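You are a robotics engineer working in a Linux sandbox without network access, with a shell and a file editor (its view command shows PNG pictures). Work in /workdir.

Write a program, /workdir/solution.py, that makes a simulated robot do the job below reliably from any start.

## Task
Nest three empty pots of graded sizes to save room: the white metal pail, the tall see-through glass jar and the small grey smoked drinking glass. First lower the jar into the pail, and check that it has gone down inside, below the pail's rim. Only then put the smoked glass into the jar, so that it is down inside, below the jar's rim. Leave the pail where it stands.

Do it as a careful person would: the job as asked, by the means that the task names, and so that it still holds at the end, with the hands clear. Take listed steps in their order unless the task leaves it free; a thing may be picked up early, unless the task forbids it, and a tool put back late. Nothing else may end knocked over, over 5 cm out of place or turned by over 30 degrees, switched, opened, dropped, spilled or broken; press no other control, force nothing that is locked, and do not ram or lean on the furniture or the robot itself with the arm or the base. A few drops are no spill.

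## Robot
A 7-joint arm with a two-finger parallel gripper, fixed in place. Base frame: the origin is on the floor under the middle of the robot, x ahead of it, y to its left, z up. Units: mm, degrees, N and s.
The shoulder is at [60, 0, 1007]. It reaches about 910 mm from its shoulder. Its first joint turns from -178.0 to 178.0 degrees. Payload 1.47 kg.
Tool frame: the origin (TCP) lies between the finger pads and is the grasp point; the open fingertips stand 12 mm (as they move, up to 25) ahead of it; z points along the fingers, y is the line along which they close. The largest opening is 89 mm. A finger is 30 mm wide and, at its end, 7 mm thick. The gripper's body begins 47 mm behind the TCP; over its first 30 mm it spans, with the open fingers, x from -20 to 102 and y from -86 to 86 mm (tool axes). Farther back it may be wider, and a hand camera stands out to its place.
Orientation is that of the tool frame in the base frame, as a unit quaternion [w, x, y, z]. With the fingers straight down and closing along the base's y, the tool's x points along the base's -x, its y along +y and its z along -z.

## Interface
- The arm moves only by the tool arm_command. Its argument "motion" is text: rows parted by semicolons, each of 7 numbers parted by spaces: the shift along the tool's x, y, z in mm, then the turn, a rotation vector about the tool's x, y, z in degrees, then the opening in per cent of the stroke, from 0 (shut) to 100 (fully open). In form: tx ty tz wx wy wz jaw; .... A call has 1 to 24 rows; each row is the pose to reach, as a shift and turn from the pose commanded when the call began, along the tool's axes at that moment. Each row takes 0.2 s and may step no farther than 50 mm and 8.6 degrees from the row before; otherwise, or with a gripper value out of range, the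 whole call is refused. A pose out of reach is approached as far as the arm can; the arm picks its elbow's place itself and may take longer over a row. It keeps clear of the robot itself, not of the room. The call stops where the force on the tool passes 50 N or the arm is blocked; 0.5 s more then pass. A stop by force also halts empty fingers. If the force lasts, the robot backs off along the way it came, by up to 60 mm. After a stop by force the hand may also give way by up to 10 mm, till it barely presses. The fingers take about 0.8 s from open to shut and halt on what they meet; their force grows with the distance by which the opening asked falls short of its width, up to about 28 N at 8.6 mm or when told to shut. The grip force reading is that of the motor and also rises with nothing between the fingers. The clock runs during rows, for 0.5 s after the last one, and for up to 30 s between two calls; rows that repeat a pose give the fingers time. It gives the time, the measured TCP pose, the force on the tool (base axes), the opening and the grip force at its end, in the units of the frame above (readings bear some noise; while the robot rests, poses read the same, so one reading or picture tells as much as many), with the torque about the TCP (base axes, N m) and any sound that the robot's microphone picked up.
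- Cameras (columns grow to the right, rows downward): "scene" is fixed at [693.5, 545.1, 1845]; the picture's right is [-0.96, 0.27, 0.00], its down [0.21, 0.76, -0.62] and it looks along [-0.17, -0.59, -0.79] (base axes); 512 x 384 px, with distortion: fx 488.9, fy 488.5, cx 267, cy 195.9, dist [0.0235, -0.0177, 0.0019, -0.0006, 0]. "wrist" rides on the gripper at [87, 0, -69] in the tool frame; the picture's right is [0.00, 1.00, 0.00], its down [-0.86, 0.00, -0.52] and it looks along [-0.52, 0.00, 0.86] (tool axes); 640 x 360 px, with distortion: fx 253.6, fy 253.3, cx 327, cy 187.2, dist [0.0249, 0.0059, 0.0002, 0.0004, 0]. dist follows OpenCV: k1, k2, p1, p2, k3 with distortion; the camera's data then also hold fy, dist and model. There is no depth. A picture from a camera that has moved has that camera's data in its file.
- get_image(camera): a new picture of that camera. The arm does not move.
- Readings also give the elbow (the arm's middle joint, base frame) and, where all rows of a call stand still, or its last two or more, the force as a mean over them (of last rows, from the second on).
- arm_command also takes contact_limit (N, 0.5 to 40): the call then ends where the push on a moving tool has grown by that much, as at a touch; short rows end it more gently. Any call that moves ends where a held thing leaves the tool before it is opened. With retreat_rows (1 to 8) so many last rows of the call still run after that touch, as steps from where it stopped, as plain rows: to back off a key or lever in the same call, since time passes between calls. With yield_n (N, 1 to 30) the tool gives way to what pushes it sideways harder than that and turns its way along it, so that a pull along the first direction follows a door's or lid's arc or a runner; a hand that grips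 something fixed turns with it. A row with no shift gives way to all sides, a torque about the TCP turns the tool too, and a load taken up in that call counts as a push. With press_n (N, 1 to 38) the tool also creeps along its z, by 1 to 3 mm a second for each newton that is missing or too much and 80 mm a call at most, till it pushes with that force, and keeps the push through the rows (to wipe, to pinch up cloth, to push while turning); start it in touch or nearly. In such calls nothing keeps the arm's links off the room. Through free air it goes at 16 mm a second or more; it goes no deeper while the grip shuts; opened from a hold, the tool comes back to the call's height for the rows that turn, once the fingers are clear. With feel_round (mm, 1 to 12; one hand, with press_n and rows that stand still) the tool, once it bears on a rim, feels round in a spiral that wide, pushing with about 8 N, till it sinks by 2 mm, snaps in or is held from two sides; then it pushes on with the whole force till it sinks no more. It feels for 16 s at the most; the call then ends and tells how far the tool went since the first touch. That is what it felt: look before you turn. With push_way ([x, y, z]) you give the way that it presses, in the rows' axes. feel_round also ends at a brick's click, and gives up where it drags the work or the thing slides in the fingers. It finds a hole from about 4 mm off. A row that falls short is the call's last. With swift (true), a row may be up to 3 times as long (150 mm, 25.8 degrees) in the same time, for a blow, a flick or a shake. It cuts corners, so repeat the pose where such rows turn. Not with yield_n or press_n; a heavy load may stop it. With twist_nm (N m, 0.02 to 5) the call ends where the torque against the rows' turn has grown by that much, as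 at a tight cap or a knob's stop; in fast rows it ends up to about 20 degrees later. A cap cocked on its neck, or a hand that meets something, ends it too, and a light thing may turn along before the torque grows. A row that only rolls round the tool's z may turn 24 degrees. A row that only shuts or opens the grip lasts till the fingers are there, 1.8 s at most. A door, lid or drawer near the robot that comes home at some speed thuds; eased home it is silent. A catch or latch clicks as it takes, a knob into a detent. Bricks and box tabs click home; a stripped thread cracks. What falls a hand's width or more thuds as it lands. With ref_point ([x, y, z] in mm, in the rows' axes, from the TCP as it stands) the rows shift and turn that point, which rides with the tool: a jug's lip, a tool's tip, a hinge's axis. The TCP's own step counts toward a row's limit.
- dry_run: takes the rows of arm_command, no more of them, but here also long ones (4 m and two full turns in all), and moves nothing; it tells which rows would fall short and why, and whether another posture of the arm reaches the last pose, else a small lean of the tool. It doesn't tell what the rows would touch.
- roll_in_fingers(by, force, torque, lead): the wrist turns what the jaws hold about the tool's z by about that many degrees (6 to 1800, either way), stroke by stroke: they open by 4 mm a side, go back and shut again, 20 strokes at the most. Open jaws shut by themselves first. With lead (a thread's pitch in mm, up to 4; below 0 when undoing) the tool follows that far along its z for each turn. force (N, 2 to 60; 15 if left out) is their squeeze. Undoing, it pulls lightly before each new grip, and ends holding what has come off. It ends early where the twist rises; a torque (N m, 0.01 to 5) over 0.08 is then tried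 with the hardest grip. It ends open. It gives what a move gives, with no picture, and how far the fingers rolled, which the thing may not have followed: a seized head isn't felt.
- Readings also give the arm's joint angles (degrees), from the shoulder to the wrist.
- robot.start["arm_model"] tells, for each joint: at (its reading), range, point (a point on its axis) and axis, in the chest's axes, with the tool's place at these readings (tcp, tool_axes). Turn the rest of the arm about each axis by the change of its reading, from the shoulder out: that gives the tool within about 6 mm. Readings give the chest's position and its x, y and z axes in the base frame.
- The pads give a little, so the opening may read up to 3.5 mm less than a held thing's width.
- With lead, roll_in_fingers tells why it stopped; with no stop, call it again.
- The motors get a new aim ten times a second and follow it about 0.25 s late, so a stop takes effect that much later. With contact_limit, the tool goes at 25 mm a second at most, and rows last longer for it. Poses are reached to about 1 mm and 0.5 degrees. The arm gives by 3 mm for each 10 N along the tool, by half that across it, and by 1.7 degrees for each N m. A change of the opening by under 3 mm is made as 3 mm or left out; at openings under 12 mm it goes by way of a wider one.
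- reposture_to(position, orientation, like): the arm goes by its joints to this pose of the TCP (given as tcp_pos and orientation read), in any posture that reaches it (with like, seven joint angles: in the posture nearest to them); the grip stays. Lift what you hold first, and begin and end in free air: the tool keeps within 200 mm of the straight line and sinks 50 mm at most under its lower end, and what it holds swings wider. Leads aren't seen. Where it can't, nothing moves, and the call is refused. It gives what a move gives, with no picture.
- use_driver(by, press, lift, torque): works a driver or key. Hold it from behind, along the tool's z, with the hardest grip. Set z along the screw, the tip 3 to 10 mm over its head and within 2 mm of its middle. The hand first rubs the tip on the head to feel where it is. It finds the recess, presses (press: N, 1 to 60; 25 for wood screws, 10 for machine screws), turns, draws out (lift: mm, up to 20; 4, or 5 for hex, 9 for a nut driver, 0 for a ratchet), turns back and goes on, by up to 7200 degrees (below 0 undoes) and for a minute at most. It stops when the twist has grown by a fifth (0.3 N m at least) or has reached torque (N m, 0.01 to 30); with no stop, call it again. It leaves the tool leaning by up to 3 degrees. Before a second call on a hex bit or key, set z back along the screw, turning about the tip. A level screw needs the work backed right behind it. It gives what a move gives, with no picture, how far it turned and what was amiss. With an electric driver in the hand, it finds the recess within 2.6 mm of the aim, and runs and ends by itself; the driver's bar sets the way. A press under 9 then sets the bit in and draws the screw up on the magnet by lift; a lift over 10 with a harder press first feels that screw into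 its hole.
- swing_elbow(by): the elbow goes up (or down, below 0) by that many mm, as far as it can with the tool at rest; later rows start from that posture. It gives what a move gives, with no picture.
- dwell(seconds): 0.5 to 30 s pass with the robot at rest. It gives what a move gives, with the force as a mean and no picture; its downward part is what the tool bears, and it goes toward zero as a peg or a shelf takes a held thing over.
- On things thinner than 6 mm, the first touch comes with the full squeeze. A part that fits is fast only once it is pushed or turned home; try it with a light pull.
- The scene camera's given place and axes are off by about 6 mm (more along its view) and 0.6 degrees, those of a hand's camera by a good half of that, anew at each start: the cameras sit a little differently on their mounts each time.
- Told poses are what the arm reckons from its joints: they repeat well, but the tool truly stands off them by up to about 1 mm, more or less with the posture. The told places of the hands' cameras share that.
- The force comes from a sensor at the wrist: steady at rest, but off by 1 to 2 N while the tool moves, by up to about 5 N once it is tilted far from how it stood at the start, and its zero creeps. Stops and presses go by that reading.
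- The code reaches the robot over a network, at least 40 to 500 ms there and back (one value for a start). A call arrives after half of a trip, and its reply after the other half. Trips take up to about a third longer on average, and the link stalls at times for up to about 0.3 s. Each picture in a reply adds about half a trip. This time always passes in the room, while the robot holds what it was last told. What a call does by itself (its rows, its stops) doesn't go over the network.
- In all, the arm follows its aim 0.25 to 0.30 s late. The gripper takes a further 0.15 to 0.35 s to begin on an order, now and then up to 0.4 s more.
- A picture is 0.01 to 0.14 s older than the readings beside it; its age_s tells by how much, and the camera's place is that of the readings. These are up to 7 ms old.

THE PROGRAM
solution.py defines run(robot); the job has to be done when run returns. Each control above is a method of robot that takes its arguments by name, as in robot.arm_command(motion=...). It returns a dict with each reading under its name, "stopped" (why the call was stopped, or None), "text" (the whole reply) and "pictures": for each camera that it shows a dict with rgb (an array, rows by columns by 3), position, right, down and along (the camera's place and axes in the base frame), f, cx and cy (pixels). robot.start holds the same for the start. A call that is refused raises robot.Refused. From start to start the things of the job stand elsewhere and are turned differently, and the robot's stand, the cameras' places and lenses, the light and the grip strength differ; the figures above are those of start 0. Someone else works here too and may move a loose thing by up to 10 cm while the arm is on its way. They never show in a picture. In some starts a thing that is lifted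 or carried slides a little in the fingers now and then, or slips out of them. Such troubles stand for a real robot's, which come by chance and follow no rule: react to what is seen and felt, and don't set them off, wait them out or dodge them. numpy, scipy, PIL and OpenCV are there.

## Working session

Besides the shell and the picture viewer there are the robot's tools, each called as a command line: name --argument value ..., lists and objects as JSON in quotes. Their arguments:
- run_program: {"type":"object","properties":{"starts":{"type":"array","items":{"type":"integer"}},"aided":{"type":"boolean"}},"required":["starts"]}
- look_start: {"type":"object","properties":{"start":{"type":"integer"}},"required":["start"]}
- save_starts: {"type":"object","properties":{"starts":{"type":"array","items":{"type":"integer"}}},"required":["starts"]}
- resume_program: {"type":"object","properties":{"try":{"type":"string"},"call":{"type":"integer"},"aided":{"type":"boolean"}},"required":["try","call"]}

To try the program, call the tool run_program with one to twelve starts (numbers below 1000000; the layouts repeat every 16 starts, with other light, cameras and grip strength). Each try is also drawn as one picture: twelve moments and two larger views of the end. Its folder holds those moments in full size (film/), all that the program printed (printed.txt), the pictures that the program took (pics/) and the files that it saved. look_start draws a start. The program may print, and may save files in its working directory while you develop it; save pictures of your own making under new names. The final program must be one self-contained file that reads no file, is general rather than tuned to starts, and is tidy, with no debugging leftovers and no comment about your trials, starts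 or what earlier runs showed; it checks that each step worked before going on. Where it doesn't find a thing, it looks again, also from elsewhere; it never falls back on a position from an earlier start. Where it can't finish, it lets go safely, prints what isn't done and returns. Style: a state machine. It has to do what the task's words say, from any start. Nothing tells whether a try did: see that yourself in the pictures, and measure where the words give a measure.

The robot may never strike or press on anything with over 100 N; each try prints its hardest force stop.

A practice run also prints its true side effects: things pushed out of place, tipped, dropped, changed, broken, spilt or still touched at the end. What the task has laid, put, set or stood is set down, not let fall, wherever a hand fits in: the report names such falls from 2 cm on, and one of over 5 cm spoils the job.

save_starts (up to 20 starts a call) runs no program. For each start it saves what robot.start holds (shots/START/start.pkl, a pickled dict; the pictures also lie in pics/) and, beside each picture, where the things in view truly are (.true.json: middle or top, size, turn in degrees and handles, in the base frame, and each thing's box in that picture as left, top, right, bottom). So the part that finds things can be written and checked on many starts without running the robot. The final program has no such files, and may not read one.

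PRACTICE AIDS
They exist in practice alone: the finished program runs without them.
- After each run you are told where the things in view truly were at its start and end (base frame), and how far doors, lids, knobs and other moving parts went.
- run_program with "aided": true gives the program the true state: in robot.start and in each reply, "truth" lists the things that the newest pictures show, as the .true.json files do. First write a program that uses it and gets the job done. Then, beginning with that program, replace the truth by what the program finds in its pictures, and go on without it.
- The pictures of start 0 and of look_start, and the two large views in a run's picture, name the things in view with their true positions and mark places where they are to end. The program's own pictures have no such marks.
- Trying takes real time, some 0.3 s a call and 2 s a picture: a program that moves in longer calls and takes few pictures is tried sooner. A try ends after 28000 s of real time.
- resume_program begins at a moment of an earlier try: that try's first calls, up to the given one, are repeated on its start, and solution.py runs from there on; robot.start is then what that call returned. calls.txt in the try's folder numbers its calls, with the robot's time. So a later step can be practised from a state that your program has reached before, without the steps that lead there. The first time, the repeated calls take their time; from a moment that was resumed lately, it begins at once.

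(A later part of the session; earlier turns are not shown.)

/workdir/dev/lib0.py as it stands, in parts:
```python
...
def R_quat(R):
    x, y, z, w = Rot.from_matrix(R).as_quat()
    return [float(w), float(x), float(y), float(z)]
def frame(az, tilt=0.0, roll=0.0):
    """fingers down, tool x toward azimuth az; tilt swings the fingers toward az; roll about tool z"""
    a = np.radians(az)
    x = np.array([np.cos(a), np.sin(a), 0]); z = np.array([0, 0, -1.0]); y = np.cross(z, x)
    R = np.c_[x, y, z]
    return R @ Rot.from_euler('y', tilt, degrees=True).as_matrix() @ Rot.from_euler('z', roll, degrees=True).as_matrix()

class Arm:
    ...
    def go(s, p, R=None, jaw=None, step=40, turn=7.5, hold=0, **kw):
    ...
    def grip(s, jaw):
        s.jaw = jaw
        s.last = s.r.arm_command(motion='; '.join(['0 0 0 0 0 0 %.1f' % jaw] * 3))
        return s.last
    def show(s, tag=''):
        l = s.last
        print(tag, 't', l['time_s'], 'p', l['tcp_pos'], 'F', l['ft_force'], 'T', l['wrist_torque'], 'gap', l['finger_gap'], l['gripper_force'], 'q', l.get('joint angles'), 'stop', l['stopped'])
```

View /workdir/dev/v/a.png

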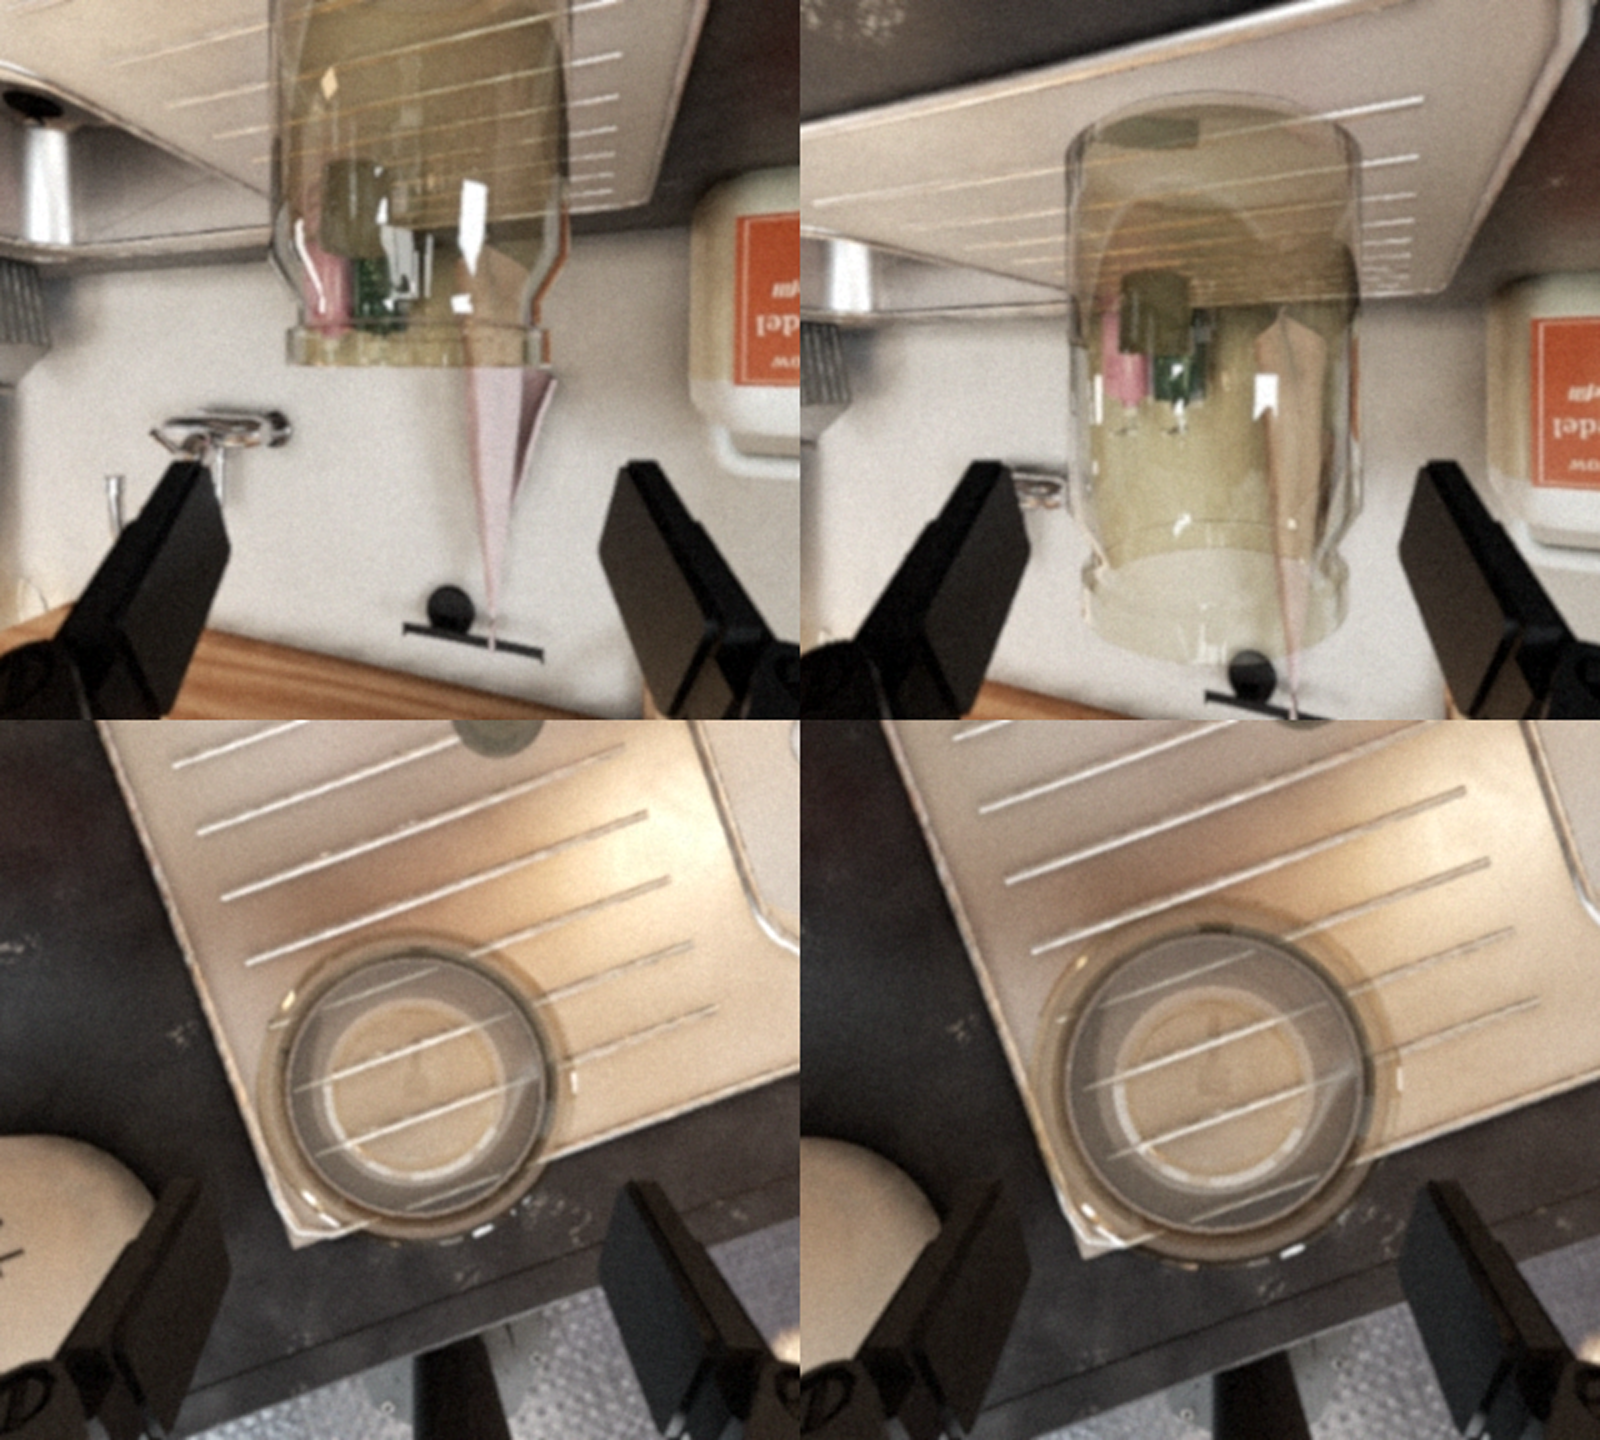

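View /workdir/dev/v/b.png

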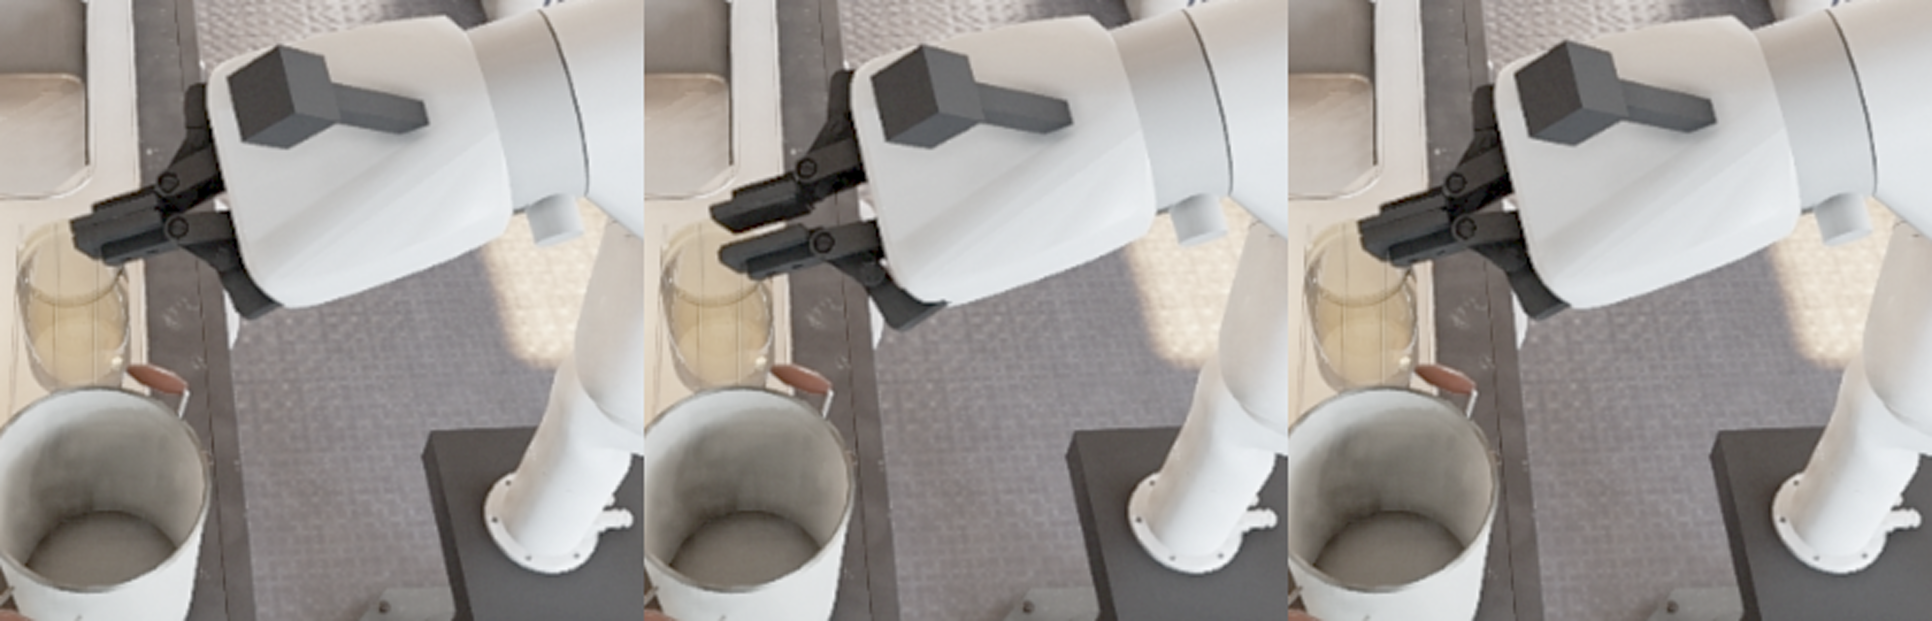

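```bash
cd /workdir && cat > dev/e3.py <<'E'
def run(robot):
    a = Arm(robot)
    S = np.array([60, 0, 1007.])
    def truth(name):
        for c in ('scene', 'wrist'):
            r = robot.get_image(camera=c)
            for t in r['truth']:
                if name in t['name']: print('   ', t); return np.array(t['centre'], float)
    def azim(p): return np.degrees(np.arctan2(p[1], p[0] - 60))
    Z = np.array([0, 0, 1.])
    jar = truth('jar'); pail = truth('pail'); gl = truth('smoked')
    a.go([380, 0, 1320], frame(90)); a.go([380, 0, 1320], frame(0))
    tj = 15
    R = frame(azim(jar), tj); y = R[:, 1]
    p = jar + y * 46; p[2] = 1099 + 5
    a.go(p + Z * 80, R, jaw=35); a.show('above'); truth('jar')
    a.go(p, R, contact_limit=5); a.show('at')
    a.grip(0); a.show('shut'); truth('jar'); robot.get_image(camera='wrist')
    a.go(p + Z * 20, R, step=10); a.show('lift'); a.last = robot.dwell(seconds=0.5); a.show('dwell'); truth('jar'); robot.get_image(camera='wrist')
    a.go(p + Z * 230, R, step=25); a.show('lift'); j = truth('jar')
    R = frame(azim(pail), tj); y = R[:, 1]
    q = pail + y * 46; q[2] = p[2] + 230
    a.go(q, R, step=25); a.show('over'); j = truth('jar'); robot.get_image(camera='wrist')
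    q[2] = p[2] + 25
    a.go(q, R, step=20); a.show('down'); j = truth('jar')
    q[2] = p[2] - 5
    a.go(q, R, step=5, contact_limit=3); a.show('touch'); j = truth('jar')
    a.grip(25); a.show('open'); j = truth('jar')
    a.go(a.p + Z * 100); a.show('up'); j = truth('jar'); robot.get_image(camera='wrist')
    tg = 25
    R = frame(azim(gl), tg); y = R[:, 1]
    p = gl + y * 31; p[2] = 995 + 15
    a.go(p + Z * 200, R, jaw=25); a.show('above')
    a.go(p + Z * 40, R, jaw=25); a.show('above'); truth('smoked')
    a.go(p, R, contact_limit=5); a.show('at')
    a.grip(0); a.show('shut'); truth('smoked'); robot.get_image(camera='wrist')
    a.go(p + Z * 20, R, step=10); a.show('lift'); a.last = robot.dwell(seconds=0.5); a.show('dwell'); truth('smoked'); robot.get_image(camera='wrist')
    a.go(p + Z * 230, R, step=25); a.show('lift')
    R = frame(azim(j), tg); y = R[:, 1]
    q = j + y * 27; q[2] = p[2] + 230
    a.go(q, R, step=25); a.show('over'); truth('smoked'); robot.get_image(camera='wrist')
    q[2] = 1104 + 15
    a.go(q, R, step=15, contact_limit=3); a.show('in'); truth('smoked'); robot.get_image(camera='wrist')
    q[2] = 1050
    a.go(q, R, step=5, contact_limit=3); a.show('touch'); truth('smoked'); truth('jar'); robot.get_image(camera='wrist')
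    a.grip(12); a.show('open'); print(a.last['text']); truth('smoked')
    a.go(a.p + Z * 150); a.show('up'); truth('smoked'); robot.get_image(camera='wrist')
E
cat dev/lib0.py dev/e3.py > solution.py
```

```text
(no output)
```

run_program --starts '[14]' --aided true

```text
start 14: the program ran to its end; ended at 71 s after 56 calls; force stops 0; side effects: glass jar was dropped, not set down; picture: runs/004_start14/film.png
truly, at the start (base frame, mm): tall glass jar middle [587.0, -126.0, 1013.0], turned -81.0 degrees; detergent pail middle [564.0, 141.0, 1028.0], turned 64.0 degrees; smoked glass middle [800.0, -260.0, 961.0], turned 138.0 degrees
truly, at the end (base frame, mm): tall glass jar middle [558.0, -204.0, 1013.0], turned -87.0 degrees; detergent pail middle [563.0, 140.0, 1028.0], turned 64.0 degrees; smoked glass middle [845.0, -299.0, 961.0], turned 135.0 degrees
truly, parts that move: cream hinged tin lid turns from 0 (shut) to 105 (open) degrees: -0 at the start, -0 to -0 on the way, -0 at the end; green soap dispenser pump slides from 0 (shut) to 13 (open) mm: -0 at the start, -0 to -0 on the way, -0 at the end; pink soap dispenser pump slides from 0 (shut) to 13 (open) mm: -0 at the start, -0 to -0 on the way, -0 at the end; sink tap lever turns from 0 (shut) to 28 (open) degrees: -0 at the start, -0 to -0 on the way, -0 at the end
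 glass', 'centre': [845.0, -299.0, 961.0], 'size': [68.0, 68.0, 68.0], 'yaw': 135.0, 'tilt': 0, 'foot_top_z': [927.0, 995.0]}
lift t 52.4 p [788.6, -288.5, 1033.6] F [0.1, 0.5, -0.2] T [-0.04, 0.01, -0.04] gap 0.0 22.9 q [-14.4, 61.8, -37.3, 23.5, 36.9, 74.1, -9.5] stop None
over t 55.8 p [553.4, -224.4, 1239.6] F [0.2, 0.4, -0.4] T [-0.02, 0.01, -0.02] gap 0.0 22.7 q [26.5, -2.9, -49.6, 82.8, -1.2, 74.2, -1.9] stop None
    {'name': 'smoked glass', 'centre': [845.0, -299.0, 961.0], 'size': [68.0, 68.0, 68.0], 'yaw': 135.0, 'tilt': 0, 'foot_top_z': [927.0, 995.0]}
in t 62.2 p [552.7, -224.7, 1120.0] F [-0.2, 0.2, 0.4] T [0.0, 0.01, -0.01] gap 0.0 22.3 q [24.7, -10.1, -45.5, 108.3, -9.0, 53.9, 3.2] stop None
    {'name': 'smoked glass', 'centre': [845.0, -299.0, 961.0], 'size': [68.0, 68.0, 68.0], 'yaw': 135.0, 'tilt': 0, 'foot_top_z': [927.0, 995.0]}
touch t 65.6 p [553.4, -224.1, 1084.9] F [0.0, -0.1, 0.1] T [0.04, 0.01, -0.01] gap 0.0 22.8 q [27.3, -10.2, -48.6, 113.7, -10.1, 48.2, 4.0] stop stopped in row 10: the force on the tool changed by as much as was asked; the commanded pose now lies on the row's line, as far along as the tool got
    {'name': 'smoked glass', 'centre': [845.0, -299.0, 961.0], 'size': [68.0, 68.0, 68.0], 'yaw': 135.0, 'tilt': 0, 'foot_top_z': [927.0, 995.0]}
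    {'name': 'tall glass jar', 'centre': [561.0, -201.0, 1013.0], 'size': [114.0, 109.0, 172.0], 'yaw': -88.0, 'tilt': 0, 'foot_top_z': [927.0, 1099.0]}
open t 68.5 p [553.6, -224.3, 1085.6] F [0.4, 0.5, 0.7] T [0.03, 0.01, 0.0] gap 10.8 0.0 q [27.4, -10.1, -48.8, 113.4, -9.4, 48.5, 3.6] stop None
time_s: 68.5
tcp_pos: [553.6, -224.3, 1085.6]
orientation: [0.04, 0.959, -0.183, 0.213]
ft_force: [0.4, 0.5, 0.7]
mean force: [0.31, 0.42, 0.32]
wrist_torque: [0.03, 0.01, 0.0]
finger_gap: 10.8
gripper_force: 0.0
joint angles: [27.4, -10.1, -48.8, 113.4, -9.4, 48.5, 3.6]
elbow: [63.0, -43.1, 1302.1]
joints allow a turn about the tool's z of: [170.0, -210.0]
chest position: [-0.3, -0.0, 1007.0]
chest axes: [[1.0, 0.0, 0.0], [0.0, 1.0, 0.0], [0.0, 0.0, 1.0]]
    {'name': 'smoked glass', 'centre': [845.0, -299.0, 961.0], 'size': [68.0, 68.0, 68.0], 'yaw': 135.0, 'tilt': 0, 'foot_top_z': [927.0, 995.0]}
up t 70.5 p [553.4, -223.8, 1234.9] F [0.0, 0.3, 0.1] T [0.0, 0.0, -0.03] gap 10.8 0.1 q [26.5, -3.6, -49.0, 84.1, -2.0, 73.3, -1.4] stop None
    {'name': 'smoked glass', 'centre': [845.0, -299.0, 961.0], 'size': [68.0, 68.0, 68.0], 'yaw': 135.0, 'tilt': 0, 'foot_top_z': [927.0, 995.0]}
```

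```bash
cd /workdir && cut -c1-230 runs/004_start14/printed.txt | head -50
```

```text
    {'name': 'tall glass jar', 'centre': [587.0, -126.0, 1013.0], 'size': [114.0, 109.0, 172.0], 'yaw': -81.0, 'tilt': 0, 'foot_top_z': [927.0, 1099.0]}
    {'name': 'detergent pail', 'centre': [564.0, 141.0, 1028.0], 'size': [270.0, 184.0, 205.0], 'yaw': 64.0, 'tilt': 0, 'foot_top_z': [925.0, 1130.0], 'handles': [[508.0, 29.0, 1110.0], [620.0, 253.0, 1110.0]]}
    {'name': 'smoked glass', 'centre': [800.0, -260.0, 961.0], 'size': [68.0, 68.0, 68.0], 'yaw': 138.0, 'tilt': 0, 'foot_top_z': [927.0, 995.0]}
above t 10.2 p [575.1, -172.4, 1182.2] F [0.0, 0.3, 0.0] T [-0.03, 0.0, -0.02] gap 31.2 0.0 q [30.0, 6.7, -53.9, 80.7, 8.0, 81.0, -9.8] stop None
    {'name': 'tall glass jar', 'centre': [587.0, -126.0, 1013.0], 'size': [114.0, 109.0, 172.0], 'yaw': -81.0, 'tilt': 0, 'foot_top_z': [927.0, 1099.0]}
at t 14.4 p [576.6, -170.6, 1104.9] F [-0.2, 0.1, 0.0] T [-0.01, -0.02, -0.01] gap 31.2 0.1 q [32.3, 1.2, -51.6, 98.0, 2.3, 66.2, -6.3] stop None
shut t 16.4 p [576.6, -170.2, 1105.2] F [0.4, 0.7, 0.2] T [0.1, -0.06, -0.02] gap 6.9 28.1 q [32.5, 0.5, -51.5, 98.7, 1.9, 65.5, -6.0] stop None
    {'name': 'tall glass jar', 'centre': [591.0, -126.0, 1013.0], 'size': [114.0, 109.0, 172.0], 'yaw': -85.0, 'tilt': 0, 'foot_top_z': [927.0, 1099.0]}
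lift t 18.4 p [576.5, -171.3, 1125.8] F [0.1, -0.8, 0.2] T [0.03, 0.03, -0.01] gap 7.2 0.1 q [31.7, 2.2, -51.6, 93.8, 3.2, 70.0, -6.8] stop None
dwell t 19.6 p [576.7, -170.7, 1123.9] F [0.0, 0.3, -2.5] T [0.04, 0.01, -0.02] gap 6.0 28.2 q [31.6, 2.3, -51.6, 94.0, 3.4, 70.0, -7.0] stop None
    {'name': 'tall glass jar', 'centre': [586.0, -138.0, 1020.0], 'size': [114.0, 109.0, 172.0], 'yaw': -84.0, 'tilt': 9, 'foot_top_z': [923.0, 1116.0]}
lift t 22.6 p [577.1, -171.0, 1293.4] F [-0.3, 0.1, 0.1] T [-0.01, -0.03, 0.0] gap 0.0 21.8 q [-3.8, 30.8, -49.7, 24.9, 34.6, 115.0, -12.7] stop stopped in row 8: the held thing left the tool; the commanded pose is now the measure
    {'name': 'tall glass jar', 'centre': [563.0, -199.0, 1013.0], 'size': [114.0, 109.0, 172.0], 'yaw': -88.0, 'tilt': 0, 'foot_top_z': [927.0, 1099.0]}
over t 25.5 p [575.3, -0.9, 1317.0] F [0.1, 0.2, 0.0] T [-0.02, 0.02, -0.02] gap 0.0 22.5 q [10.9, 29.0, -45.4, 20.0, 33.5, 119.8, -11.8] stop None
    {'name': 'tall glass jar', 'centre': [563.0, -199.0, 1013.0], 'size': [114.0, 109.0, 172.0], 'yaw': -88.0, 'tilt': 0, 'foot_top_z': [927.0, 1099.0]}
down t 29.2 p [576.4, 97.1, 1129.5] F [-0.3, 0.0, 0.2] T [0.01, -0.04, -0.02] gap 0.0 21.7 q [56.8, -3.1, -45.2, 97.1, -1.2, 70.3, -3.8] stop None
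    {'name': 'tall glass jar', 'centre': [563.0, -199.0, 1013.0], 'size': [114.0, 109.0, 172.0], 'yaw': -88.0, 'tilt': 0, 'foot_top_z': [927.0, 1099.0]}
touch t 31.8 p [576.3, 96.3, 1098.8] F [0.6, 0.3, 1.1] T [-0.04, 0.02, 0.01] gap 0.0 21.6 q [56.3, -4.4, -44.5, 103.4, -2.3, 64.6, -3.6] stop None
    {'name': 'tall glass jar', 'centre': [563.0, -199.0, 1013.0], 'size': [114.0, 109.0, 172.0], 'yaw': -88.0, 'tilt': 0, 'foot_top_z': [927.0, 1099.0]}
open t 34.2 p [576.4, 96.6, 1099.9] F [-0.3, 1.4, 2.7] T [-0.15, -0.01, -0.03] gap 21.6 0.0 q [56.4, -4.3, -44.4, 103.2, -2.5, 64.8, -3.4] stop None
    {'name': 'tall glass jar', 'centre': [563.0, -199.0, 1013.0], 'size': [114.0, 109.0, 172.0], 'yaw': -88.0, 'tilt': 0, 'foot_top_z': [927.0, 1099.0]}
up t 36.0 p [575.7, 96.3, 1198.5] F [0.0, 0.5, -0.1] T [-0.04, -0.01, -0.03] gap 21.9 0.0 q [53.8, 1.0, -44.6, 82.4, 2.3, 81.8, -6.5] stop None
    {'name': 'tall glass jar', 'centre': [563.0, -199.0, 1013.0], 'size': [114.0, 109.0, 172.0], 'yaw': -88.0, 'tilt': 0, 'foot_top_z': [927.0, 1099.0]}
above t 39.6 p [713.8, -153.1, 1205.3] F [-0.2, -0.5, 0.3] T [0.08, 0.01, 0.0] gap 21.9 0.1 q [-2.1, 43.1, -45.5, 25.9, 38.1, 95.5, -14.6] stop None
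above t 41.8 p [780.2, -272.7, 1065.9] F [0.0, 0.3, 0.0] T [-0.03, -0.01, -0.03] gap 21.9 0.0 q [-13.0, 59.6, -41.7, 22.6, 40.4, 78.3, -10.0] stop None
    {'name': 'smoked glass', 'centre': [800.0, -260.0, 961.0], 'size': [68.0, 68.0, 68.0], 'yaw': 138.0, 'tilt': 0, 'foot_top_z': [927.0, 995.0]}
at t 45.3 p [789.5, -288.9, 1010.0] F [-0.1, 0.2, 0.0] T [-0.01, 0.0, -0.02] gap 21.9 0.1 q [-8.2, 58.0, -40.8, 37.6, 39.0, 67.3, -13.6] stop None
shut t 47.1 p [789.5, -289.0, 1010.2] F [-0.3, 0.2, 0.2] T [0.01, -0.01, -0.02] gap 0.0 22.7 q [-8.2, 58.0, -40.8, 37.6, 39.0, 67.3, -13.6] stop None
    {'name': 'smoked glass', 'centre': [845.0, -299.0, 961.0], 'size': [68.0, 68.0, 68.0], 'yaw': 135.0, 'tilt': 0, 'foot_top_z': [927.0, 995.0]}
lift t 49.2 p [789.6, -289.2, 1030.0] F [-0.1, 0.1, 0.2] T [0.02, 0.0, -0.02] gap 0.0 22.4 q [-12.5, 60.5, -39.4, 27.8, 38.8, 72.2, -11.0] stop None
dwell t 50.5 p [789.6, -289.1, 1030.0] F [-0.2, 0.1, 0.0] T [0.01, -0.01, -0.02] gap 0.0 22.5 q [-12.5, 60.5, -39.3, 27.7, 38.7, 72.2, -11.0] stop None
    {'name': 'smoked glass', 'centre': [845.0, -299.0, 961.0], 'size': [68.0, 68.0, 68.0], 'yaw': 135.0, 'tilt': 0, 'foot_top_z': [927.0, 995.0]}
lift t 52.4 p [788.6, -288.5, 1033.6] F [0.1, 0.5, -0.2] T [-0.04, 0.01, -0.04] gap 0.0 22.9 q [-14.4, 61.8, -37.3, 23.5, 36.9, 74.1, -9.5] stop None
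over t 55.8 p [553.4, -224.4, 1239.6] F [0.2, 0.4, -0.4] T [-0.02, 0.01, -0.02] gap 0.0 22.7 q [26.5, -2.9, -49.6, 82.8, -1.2, 74.2, -1.9] stop None
    {'name': 'smoked glass', 'centre': [845.0, -299.0, 961.0], 'size': [68.0, 68.0, 68.0], 'yaw': 135.0, 'tilt': 0, 'foot_top_z': [927.0, 995.0]}
in t 62.2 p [552.7, -224.7, 1120.0] F [-0.2, 0.2, 0.4] T [0.0, 0.01, -0.01] gap 0.0 22.3 q [24.7, -10.1, -45.5, 108.3, -9.0, 53.9, 3.2] stop None
    {'name': 'smoked glass', 'centre': [845.0, -299.0, 961.0], 'size': [68.0, 68.0, 68.0], 'yaw': 135.0, 'tilt': 0, 'foot_top_z': [927.0, 995.0]}
touch t 65.6 p [553.4, -224.1, 1084.9] F [0.0, -0.1, 0.1] T [0.04, 0.01, -0.01] gap 0.0 22.8 q [27.3, -10.2, -48.6, 113.7, -10.1, 48.2, 4.0] stop stopped in row 10: the force on the tool changed by as much as was asked; the comman
    {'name': 'smoked glass', 'centre': [845.0, -299.0, 961.0], 'size': [68.0, 68.0, 68.0], 'yaw': 135.0, 'tilt': 0, 'foot_top_z': [927.0, 995.0]}
    {'name': 'tall glass jar', 'centre': [561.0, -201.0, 1013.0], 'size': [114.0, 109.0, 172.0], 'yaw': -88.0, 'tilt': 0, 'foot_top_z': [927.0, 1099.0]}
open t 68.5 p [553.6, -224.3, 1085.6] F [0.4, 0.5, 0.7] T [0.03, 0.01, 0.0] gap 10.8 0.0 q [27.4, -10.1, -48.8, 113.4, -9.4, 48.5, 3.6] stop None
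time_s: 68.5
tcp_pos: [553.6, -224.3, 1085.6]
orientation: [0.04, 0.959, -0.183, 0.213]
ft_force: [0.4, 0.5, 0.7]
mean force: [0.31, 0.42, 0.32]
wrist_torque: [0.03, 0.01, 0.0]
finger_gap: 10.8
gripper_force: 0.0
joint angles: [27.4, -10.1, -48.8, 113.4, -9.4, 48.5, 3.6]
```

View /workdir/runs/004_start14/film.png

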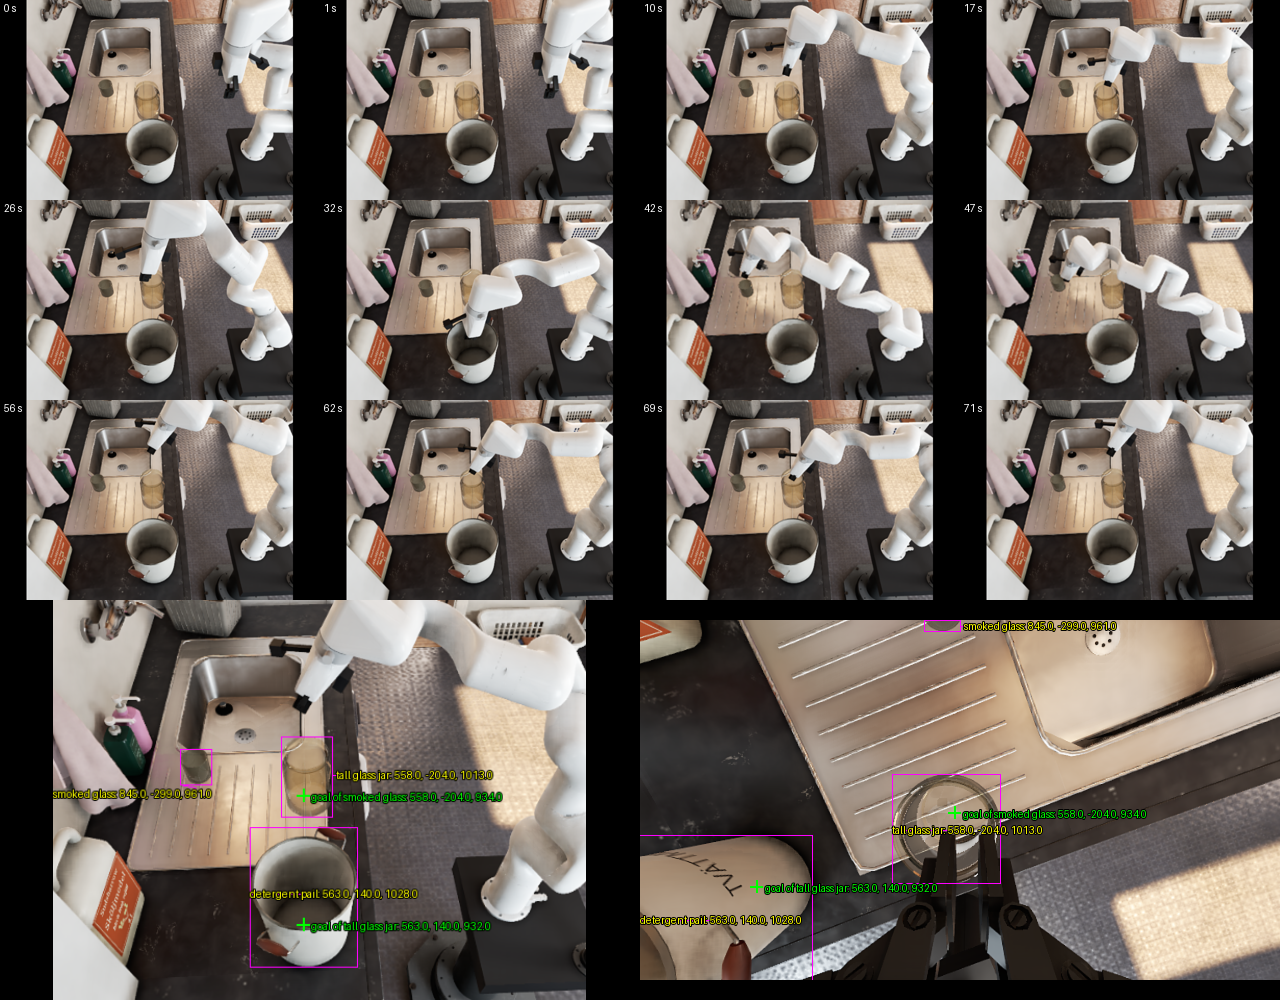

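```bash
cd /workdir && cat >> dev/lib0.py <<'E'

Z = np.array([0, 0, 1.])
def azim(p): return np.degrees(np.arctan2(p[1], p[0] - 60))
def truth(robot, name, show=True):
    for c in ('scene', 'wrist'):
        r = robot.get_image(camera=c)
        for t in r['truth']:
            if name in t['name']:
                if show: print('      ', name, t['centre'], 'yaw', t['yaw'], 'tilt', t['tilt'], t['foot_top_z'])
                return np.array(t['centre'], float)
def pinch_frame(az, tilt, lean):
    t = np.array([np.cos(np.radians(az)), np.sin(np.radians(az)), 0])
    return Rot.from_rotvec(-t * lean, degrees=True).as_matrix() @ frame(az, tilt)
def brief(a, tag):
    l = a.last
    print(tag, 't', l['time_s'], 'p', l['tcp_pos'], 'F', l.get('mean force', l['ft_force']), 'T', l['wrist_torque'], 'gap', l['finger_gap'], l['gripper_force'], 'J4', l['joint angles'][3], (l['stopped'] or '')[:60], l.get('sound', ''))
E
cat > dev/e4.py <<'E'
def run(robot):
    a = Arm(robot)
    a.go([380, 0, 1320], frame(90)); a.go([380, 0, 1320], frame(0))
    for tj, lean, depth, rr in [(25, 0, 20, 46), (25, 0, 30, 47), (25, 0, 42, 48), (25, 12, 42, 48), (25, 6, 30, 47), (40, 0, 30, 47), (40, 8, 42, 48)]:
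        print('=====', tj, lean, depth)
        for k in range(2):
            jar = truth(robot, 'jar')
            R = pinch_frame(azim(jar), tj, lean); y = frame(azim(jar))[:, 1]
            tip = jar + y * rr; tip[2] = 1099 - depth
            tip += y * np.tan(np.radians(lean)) * (depth - 20)
            low = R @ np.array([0, 0, 25.])
            p = tip - low
            a.go(p + Z * (depth + 40), R, jaw=40)
        jar = truth(robot, 'jar')
        a.go(p, R, contact_limit=5); brief(a, 'at')
        a.grip(0); brief(a, 'shut'); truth(robot, 'jar')
        a.go(p + Z * 15, R, step=10, hold=3); brief(a, 'lift'); truth(robot, 'jar')
        a.go(p + Z * 40, R, step=10, hold=3); brief(a, 'lift'); truth(robot, 'jar'); robot.get_image(camera='wrist')
        R2 = Rot.from_rotvec(y * 18, degrees=True).as_matrix() @ R
        a.go(p + Z * 40, R2, turn=3, hold=3); brief(a, 'tilt'); truth(robot, 'jar')
        a.go(p + Z * 40, R, turn=3, hold=3); brief(a, 'back'); truth(robot, 'jar')
        a.go(p - Z * 3, R, step=5, contact_limit=4); brief(a, 'down'); truth(robot, 'jar')
        a.grip(40); brief(a, 'open')
        a.go(a.p + Z * 80)
E
cat dev/lib0.py dev/e4.py > solution.py; python3 -c "
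import sys; sys.path.insert(0,'dev')
from lib0 import *
print(pinch_frame(0,25,12), frame(0))"
```

```text
[[ 0.90630779  0.          0.42261826]
 [ 0.08786728 -0.9781476  -0.18843198]
 [ 0.41338304  0.20791169 -0.88650279]] [[ 1.  0.  0.]
 [ 0. -1.  0.]
 [ 0.  0. -1.]]
```

run_program --starts '[30,46]' --aided true

```text
start 30: the program ran to its end; ended at 108 s after 149 calls; force stops 0; side effects: none; picture: runs/005_start30/film.png
truly, at the start (base frame, mm): tall glass jar middle [587.0, -126.0, 1013.0], turned -81.0 degrees; detergent pail middle [564.0, 141.0, 1028.0], turned 64.0 degrees; smoked glass middle [800.0, -260.0, 961.0], turned 138.0 degrees
truly, at the end (base frame, mm): tall glass jar middle [587.0, -126.0, 1013.0], turned -81.0 degrees; detergent pail middle [564.0, 141.0, 1028.0], turned 64.0 degrees; smoked glass middle [800.0, -260.0, 961.0], turned 138.0 degrees
 [0.16, 0.16, 0.22] T [-0.02, 0.03, 0.0] gap 0.0 17.5 J4 59.2  
       jar [587.0, -126.0, 1013.0] yaw -81.0 tilt 0 [927.0, 1099.0]
lift t 85.2 p [350.1, -48.5, 1319.3] F [0.2, 0.1, 0.2] T [-0.01, 0.03, 0.0] gap 0.0 18.1 J4 59.2  
       jar [587.0, -126.0, 1013.0] yaw -81.0 tilt 0 [927.0, 1099.0]
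lift t 86.4 p [350.1, -48.5, 1319.3] F [0.2, 0.2, 0.1] T [-0.03, 0.03, 0.01] gap 0.0 18.1 J4 59.2  
       jar [587.0, -126.0, 1013.0] yaw -81.0 tilt 0 [927.0, 1099.0]
tilt t 87.8 p [350.1, -48.5, 1319.3] F [0.2, 0.1, 0.2] T [-0.02, 0.03, 0.0] gap 0.0 17.9 J4 59.2  
       jar [587.0, -126.0, 1013.0] yaw -81.0 tilt 0 [927.0, 1099.0]
back t 89.0 p [350.1, -48.5, 1319.3] F [0.1, 0.1, 0.1] T [-0.02, 0.02, 0.01] gap 0.0 17.5 J4 59.2  
       jar [587.0, -126.0, 1013.0] yaw -81.0 tilt 0 [927.0, 1099.0]
down t 90.2 p [350.1, -48.5, 1319.3] F [0.2, 0.1, 0.1] T [-0.02, 0.03, 0.01] gap 0.0 17.2 J4 59.2  
       jar [587.0, -126.0, 1013.0] yaw -81.0 tilt 0 [927.0, 1099.0]
open t 92.4 p [350.1, -48.5, 1319.3] F [0.13, 0.09, 0.15] T [-0.02, 0.03, 0.0] gap 36.0 0.0 J4 59.2  
===== 40 8 42
       jar [587.0, -126.0, 1013.0] yaw -81.0 tilt 0 [927.0, 1099.0]
       jar [587.0, -126.0, 1013.0] yaw -81.0 tilt 0 [927.0, 1099.0]
       jar [587.0, -126.0, 1013.0] yaw -81.0 tilt 0 [927.0, 1099.0]
at t 96.8 p [350.1, -48.5, 1319.3] F [0.2, 0.1, 0.2] T [-0.02, 0.04, 0.0] gap 36.0 0.0 J4 59.2  
shut t 98.7 p [350.1, -48.5, 1319.3] F [0.17, 0.04, 0.16] T [-0.01, 0.03, 0.0] gap 0.0 18.0 J4 59.2  
       jar [587.0, -126.0, 1013.0] yaw -81.0 tilt 0 [927.0, 1099.0]
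lift t 99.9 p [350.1, -48.5, 1319.3] F [0.1, 0.1, 0.2] T [-0.03, 0.02, 0.0] gap 0.0 17.6 J4 59.2  
       jar [587.0, -126.0, 1013.0] yaw -81.0 tilt 0 [927.0, 1099.0]
lift t 101.1 p [350.1, -48.5, 1319.3] F [0.1, 0.1, 0.1] T [-0.02, 0.02, 0.01] gap 0.0 17.5 J4 59.2  
       jar [587.0, -126.0, 1013.0] yaw -81.0 tilt 0 [927.0, 1099.0]
tilt t 102.5 p [350.1, -48.5, 1319.3] F [0.1, 0.1, 0.2] T [-0.01, 0.02, 0.0] gap 0.0 17.1 J4 59.2  
       jar [587.0, -126.0, 1013.0] yaw -81.0 tilt 0 [927.0, 1099.0]
back t 103.7 p [350.1, -48.5, 1319.3] F [0.2, 0.2, 0.1] T [-0.03, 0.04, 0.0] gap 0.0 17.4 J4 59.2  
       jar [587.0, -126.0, 1013.0] yaw -81.0 tilt 0 [927.0, 1099.0]
down t 104.8 p [350.1, -48.5, 1319.3] F [0.2, 0.1, 0.1] T [-0.02, 0.03, 0.0] gap 0.0 18.0 J4 59.2  
       jar [587.0, -126.0, 1013.0] yaw -81.0 tilt 0 [927.0, 1099.0]
open t 107.0 p [350.1, -48.5, 1319.3] F [0.25, 0.12, 0.13] T [-0.01, 0.04, 0.0] gap 36.0 0.1 J4 59.2

start 46: the program ran to its end; ended at 143 s after 149 calls; force stops 0; side effects: none; picture: runs/005_start46/film.png
truly, at the start (base frame, mm): tall glass jar middle [587.0, -126.0, 1013.0], turned -81.0 degrees; detergent pail middle [564.0, 141.0, 1028.0], turned 64.0 degrees; smoked glass middle [800.0, -260.0, 961.0], turned 138.0 degrees
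truly, at the end (base frame, mm): tall glass jar middle [587.0, -126.0, 1013.0], turned -81.0 degrees; detergent pail middle [564.0, 141.0, 1028.0], turned 64.0 degrees; smoked glass middle [800.0, -260.0, 961.0], turned 138.0 degrees
0] gap 0.0 16.3 J4 58.0  
       jar [587.0, -126.0, 1013.0] yaw -81.0 tilt 0 [927.0, 1099.0]
lift t 111.8 p [355.8, -24.9, 1319.9] F [-0.1, 0.0, 0.3] T [-0.01, -0.02, 0.01] gap 0.0 16.3 J4 58.0  
       jar [587.0, -126.0, 1013.0] yaw -81.0 tilt 0 [927.0, 1099.0]
lift t 113.4 p [355.8, -24.9, 1319.9] F [-0.1, 0.0, 0.4] T [-0.01, -0.02, 0.01] gap 0.0 15.9 J4 58.0  
       jar [587.0, -126.0, 1013.0] yaw -81.0 tilt 0 [927.0, 1099.0]
tilt t 115.6 p [355.8, -24.9, 1320.0] F [-0.2, 0.2, 0.6] T [-0.03, -0.03, 0.0] gap 0.0 16.2 J4 58.0  
       jar [587.0, -126.0, 1013.0] yaw -81.0 tilt 0 [927.0, 1099.0]
back t 117.2 p [355.8, -24.9, 1319.9] F [-0.1, -0.1, 0.4] T [0.0, -0.02, 0.01] gap 0.0 16.0 J4 58.0  
       jar [587.0, -126.0, 1013.0] yaw -81.0 tilt 0 [927.0, 1099.0]
down t 118.9 p [355.8, -24.9, 1320.0] F [-0.2, 0.0, 0.4] T [0.0, -0.03, 0.0] gap 0.0 16.1 J4 58.0  
       jar [587.0, -126.0, 1013.0] yaw -81.0 tilt 0 [927.0, 1099.0]
open t 121.5 p [355.8, -24.9, 1319.9] F [-0.09, 0.09, 0.47] T [-0.01, -0.02, 0.0] gap 36.0 0.1 J4 58.0  
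===== 40 8 42
       jar [587.0, -126.0, 1013.0] yaw -81.0 tilt 0 [927.0, 1099.0]
       jar [587.0, -126.0, 1013.0] yaw -81.0 tilt 0 [927.0, 1099.0]
       jar [587.0, -126.0, 1013.0] yaw -81.0 tilt 0 [927.0, 1099.0]
at t 127.5 p [355.8, -24.9, 1319.9] F [-0.1, 0.3, 0.6] T [-0.05, -0.02, 0.01] gap 36.0 0.0 J4 58.0  
shut t 129.7 p [355.8, -24.9, 1319.9] F [-0.11, 0.09, 0.53] T [-0.02, -0.03, 0.0] gap 0.0 16.1 J4 58.0  
       jar [587.0, -126.0, 1013.0] yaw -81.0 tilt 0 [927.0, 1099.0]
lift t 131.4 p [355.8, -24.9, 1320.0] F [-0.2, -0.1, 0.5] T [0.0, -0.03, 0.0] gap 0.0 15.7 J4 58.0  
       jar [587.0, -126.0, 1013.0] yaw -81.0 tilt 0 [927.0, 1099.0]
lift t 133.0 p [355.8, -24.9, 1319.9] F [-0.3, 0.0, 0.7] T [-0.01, -0.05, 0.01] gap 0.0 15.7 J4 58.0  
       jar [587.0, -126.0, 1013.0] yaw -81.0 tilt 0 [927.0, 1099.0]
tilt t 135.2 p [355.8, -24.9, 1319.9] F [-0.1, 0.2, 0.7] T [-0.03, -0.02, 0.01] gap 0.0 16.5 J4 58.0  
       jar [587.0, -126.0, 1013.0] yaw -81.0 tilt 0 [927.0, 1099.0]
back t 136.8 p [355.8, -24.9, 1319.9] F [-0.3, 0.1, 0.5] T [-0.03, -0.04, 0.01] gap 0.0 16.0 J4 58.0  
       jar [587.0, -126.0, 1013.0] yaw -81.0 tilt 0 [927.0, 1099.0]
down t 138.5 p [355.8, -24.9, 1319.9] F [-0.1, 0.1, 0.8] T [-0.02, -0.01, 0.01] gap 0.0 16.1 J4 58.0  
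       jar [587.0, -126.0, 1013.0] yaw -81.0 tilt 0 [927.0, 1099.0]
open t 141.3 p [355.8, -24.9, 1319.9] F [-0.13, 0.11, 0.57] T [-0.07, -0.01, 0.01] gap 36.0 0.1 J4 58.0
```

```bash
cd /workdir && head -12 runs/005_start30/calls.txt; cut -c1-230 runs/005_start30/printed.txt | head -12
```

```text
1 2.7 s arm_command
2 3.6 s arm_command
3 3.8 s get_image
4 5.3 s arm_command
5 5.5 s get_image
6 6.5 s arm_command
7 6.6 s get_image
8 7.6 s arm_command
9 9.8 s arm_command
10 9.9 s get_image
11 11.0 s arm_command
12 11.2 s get_image
===== 25 0 20
       jar [587.0, -126.0, 1013.0] yaw -81.0 tilt 0 [927.0, 1099.0]
       jar [587.0, -126.0, 1013.0] yaw -81.0 tilt 0 [927.0, 1099.0]
       jar [587.0, -126.0, 1013.0] yaw -81.0 tilt 0 [927.0, 1099.0]
at t 7.6 p [350.1, -48.5, 1319.3] F [-0.1, 0.0, 0.0] T [0.0, -0.02, 0.0] gap 36.0 0.1 J4 59.2  
shut t 9.8 p [350.1, -48.5, 1319.3] F [-0.09, 0.06, 0.03] T [-0.02, -0.01, 0.0] gap 0.0 17.9 J4 59.2  
       jar [587.0, -126.0, 1013.0] yaw -81.0 tilt 0 [927.0, 1099.0]
lift t 11.0 p [350.1, -48.5, 1319.3] F [-0.2, 0.1, 0.0] T [-0.01, -0.02, 0.01] gap 0.0 17.7 J4 59.2  
       jar [587.0, -126.0, 1013.0] yaw -81.0 tilt 0 [927.0, 1099.0]
lift t 12.2 p [350.1, -48.5, 1319.3] F [-0.1, 0.0, 0.1] T [-0.01, -0.01, -0.01] gap 0.0 17.8 J4 59.2  
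       jar [587.0, -126.0, 1013.0] yaw -81.0 tilt 0 [927.0, 1099.0]
tilt t 13.6 p [350.1, -48.5, 1319.3] F [-0.1, 0.1, 0.0] T [-0.02, -0.01, 0.0] gap 0.0 17.7 J4 59.2  
```

View /workdir/runs/005_start30/film.png

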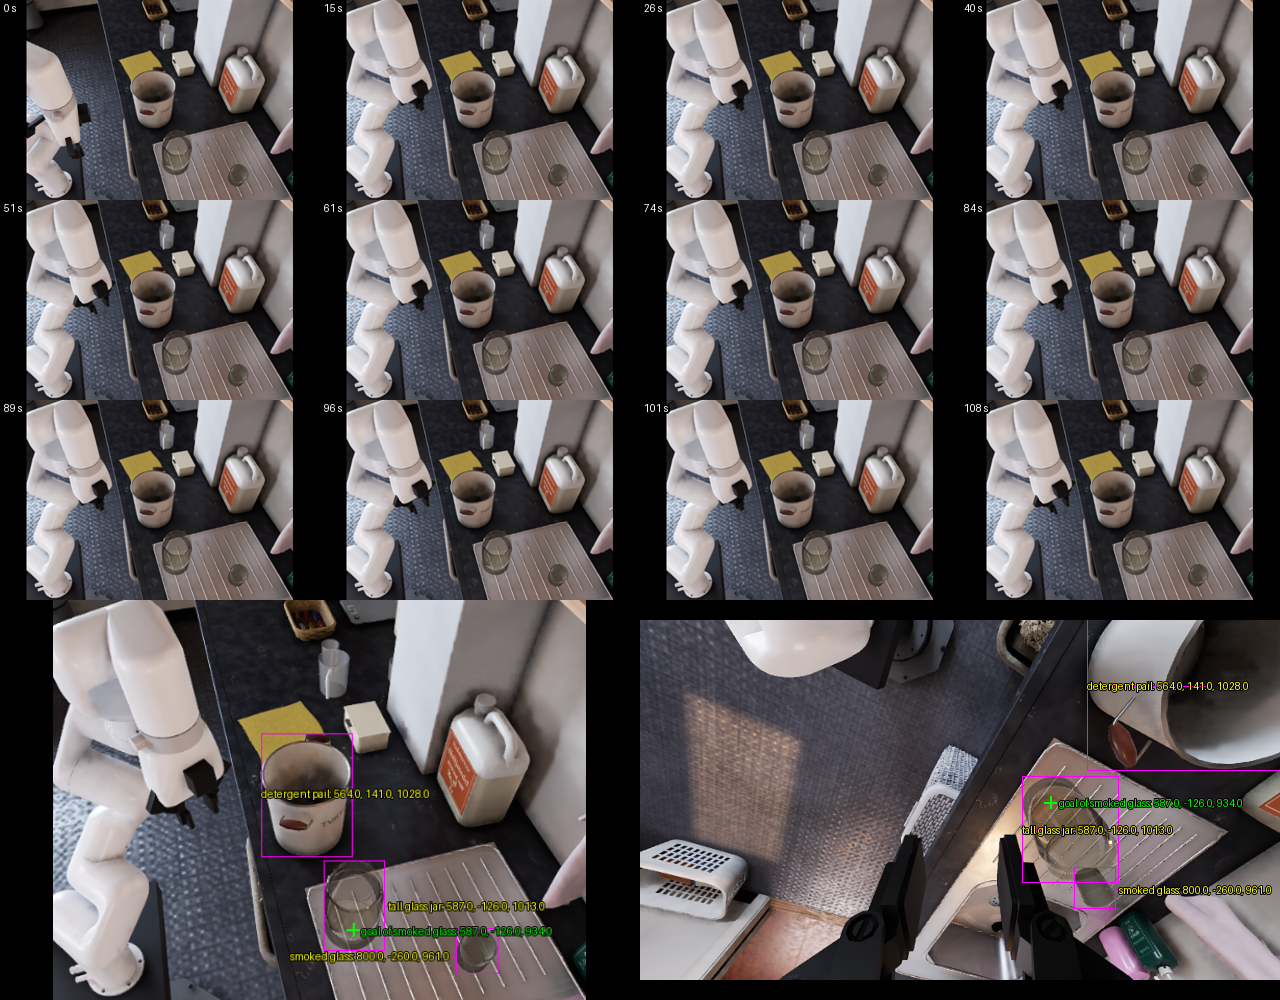

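```bash
cd /workdir && cat >> dev/lib0.py <<'E'
def home(a, az=0):
    p = np.array([60 + 340 * np.cos(np.radians(az)), 340 * np.sin(np.radians(az)), 1330.])
    a.last = a.r.reposture_to(position=[float(v) for v in p], orientation=R_quat(frame(az, 25)), like=[az, -30, 0, 80, 0, 65, 0])
    a.show('home')
E
sed -i 's/    a.go(\[380, 0, 1320\], frame(90)); a.go(\[380, 0, 1320\], frame(0))/    home(a)/' dev/e4.py dev/e3.py
cat dev/lib0.py dev/e4.py > solution.py
```

```text
(no output)
```

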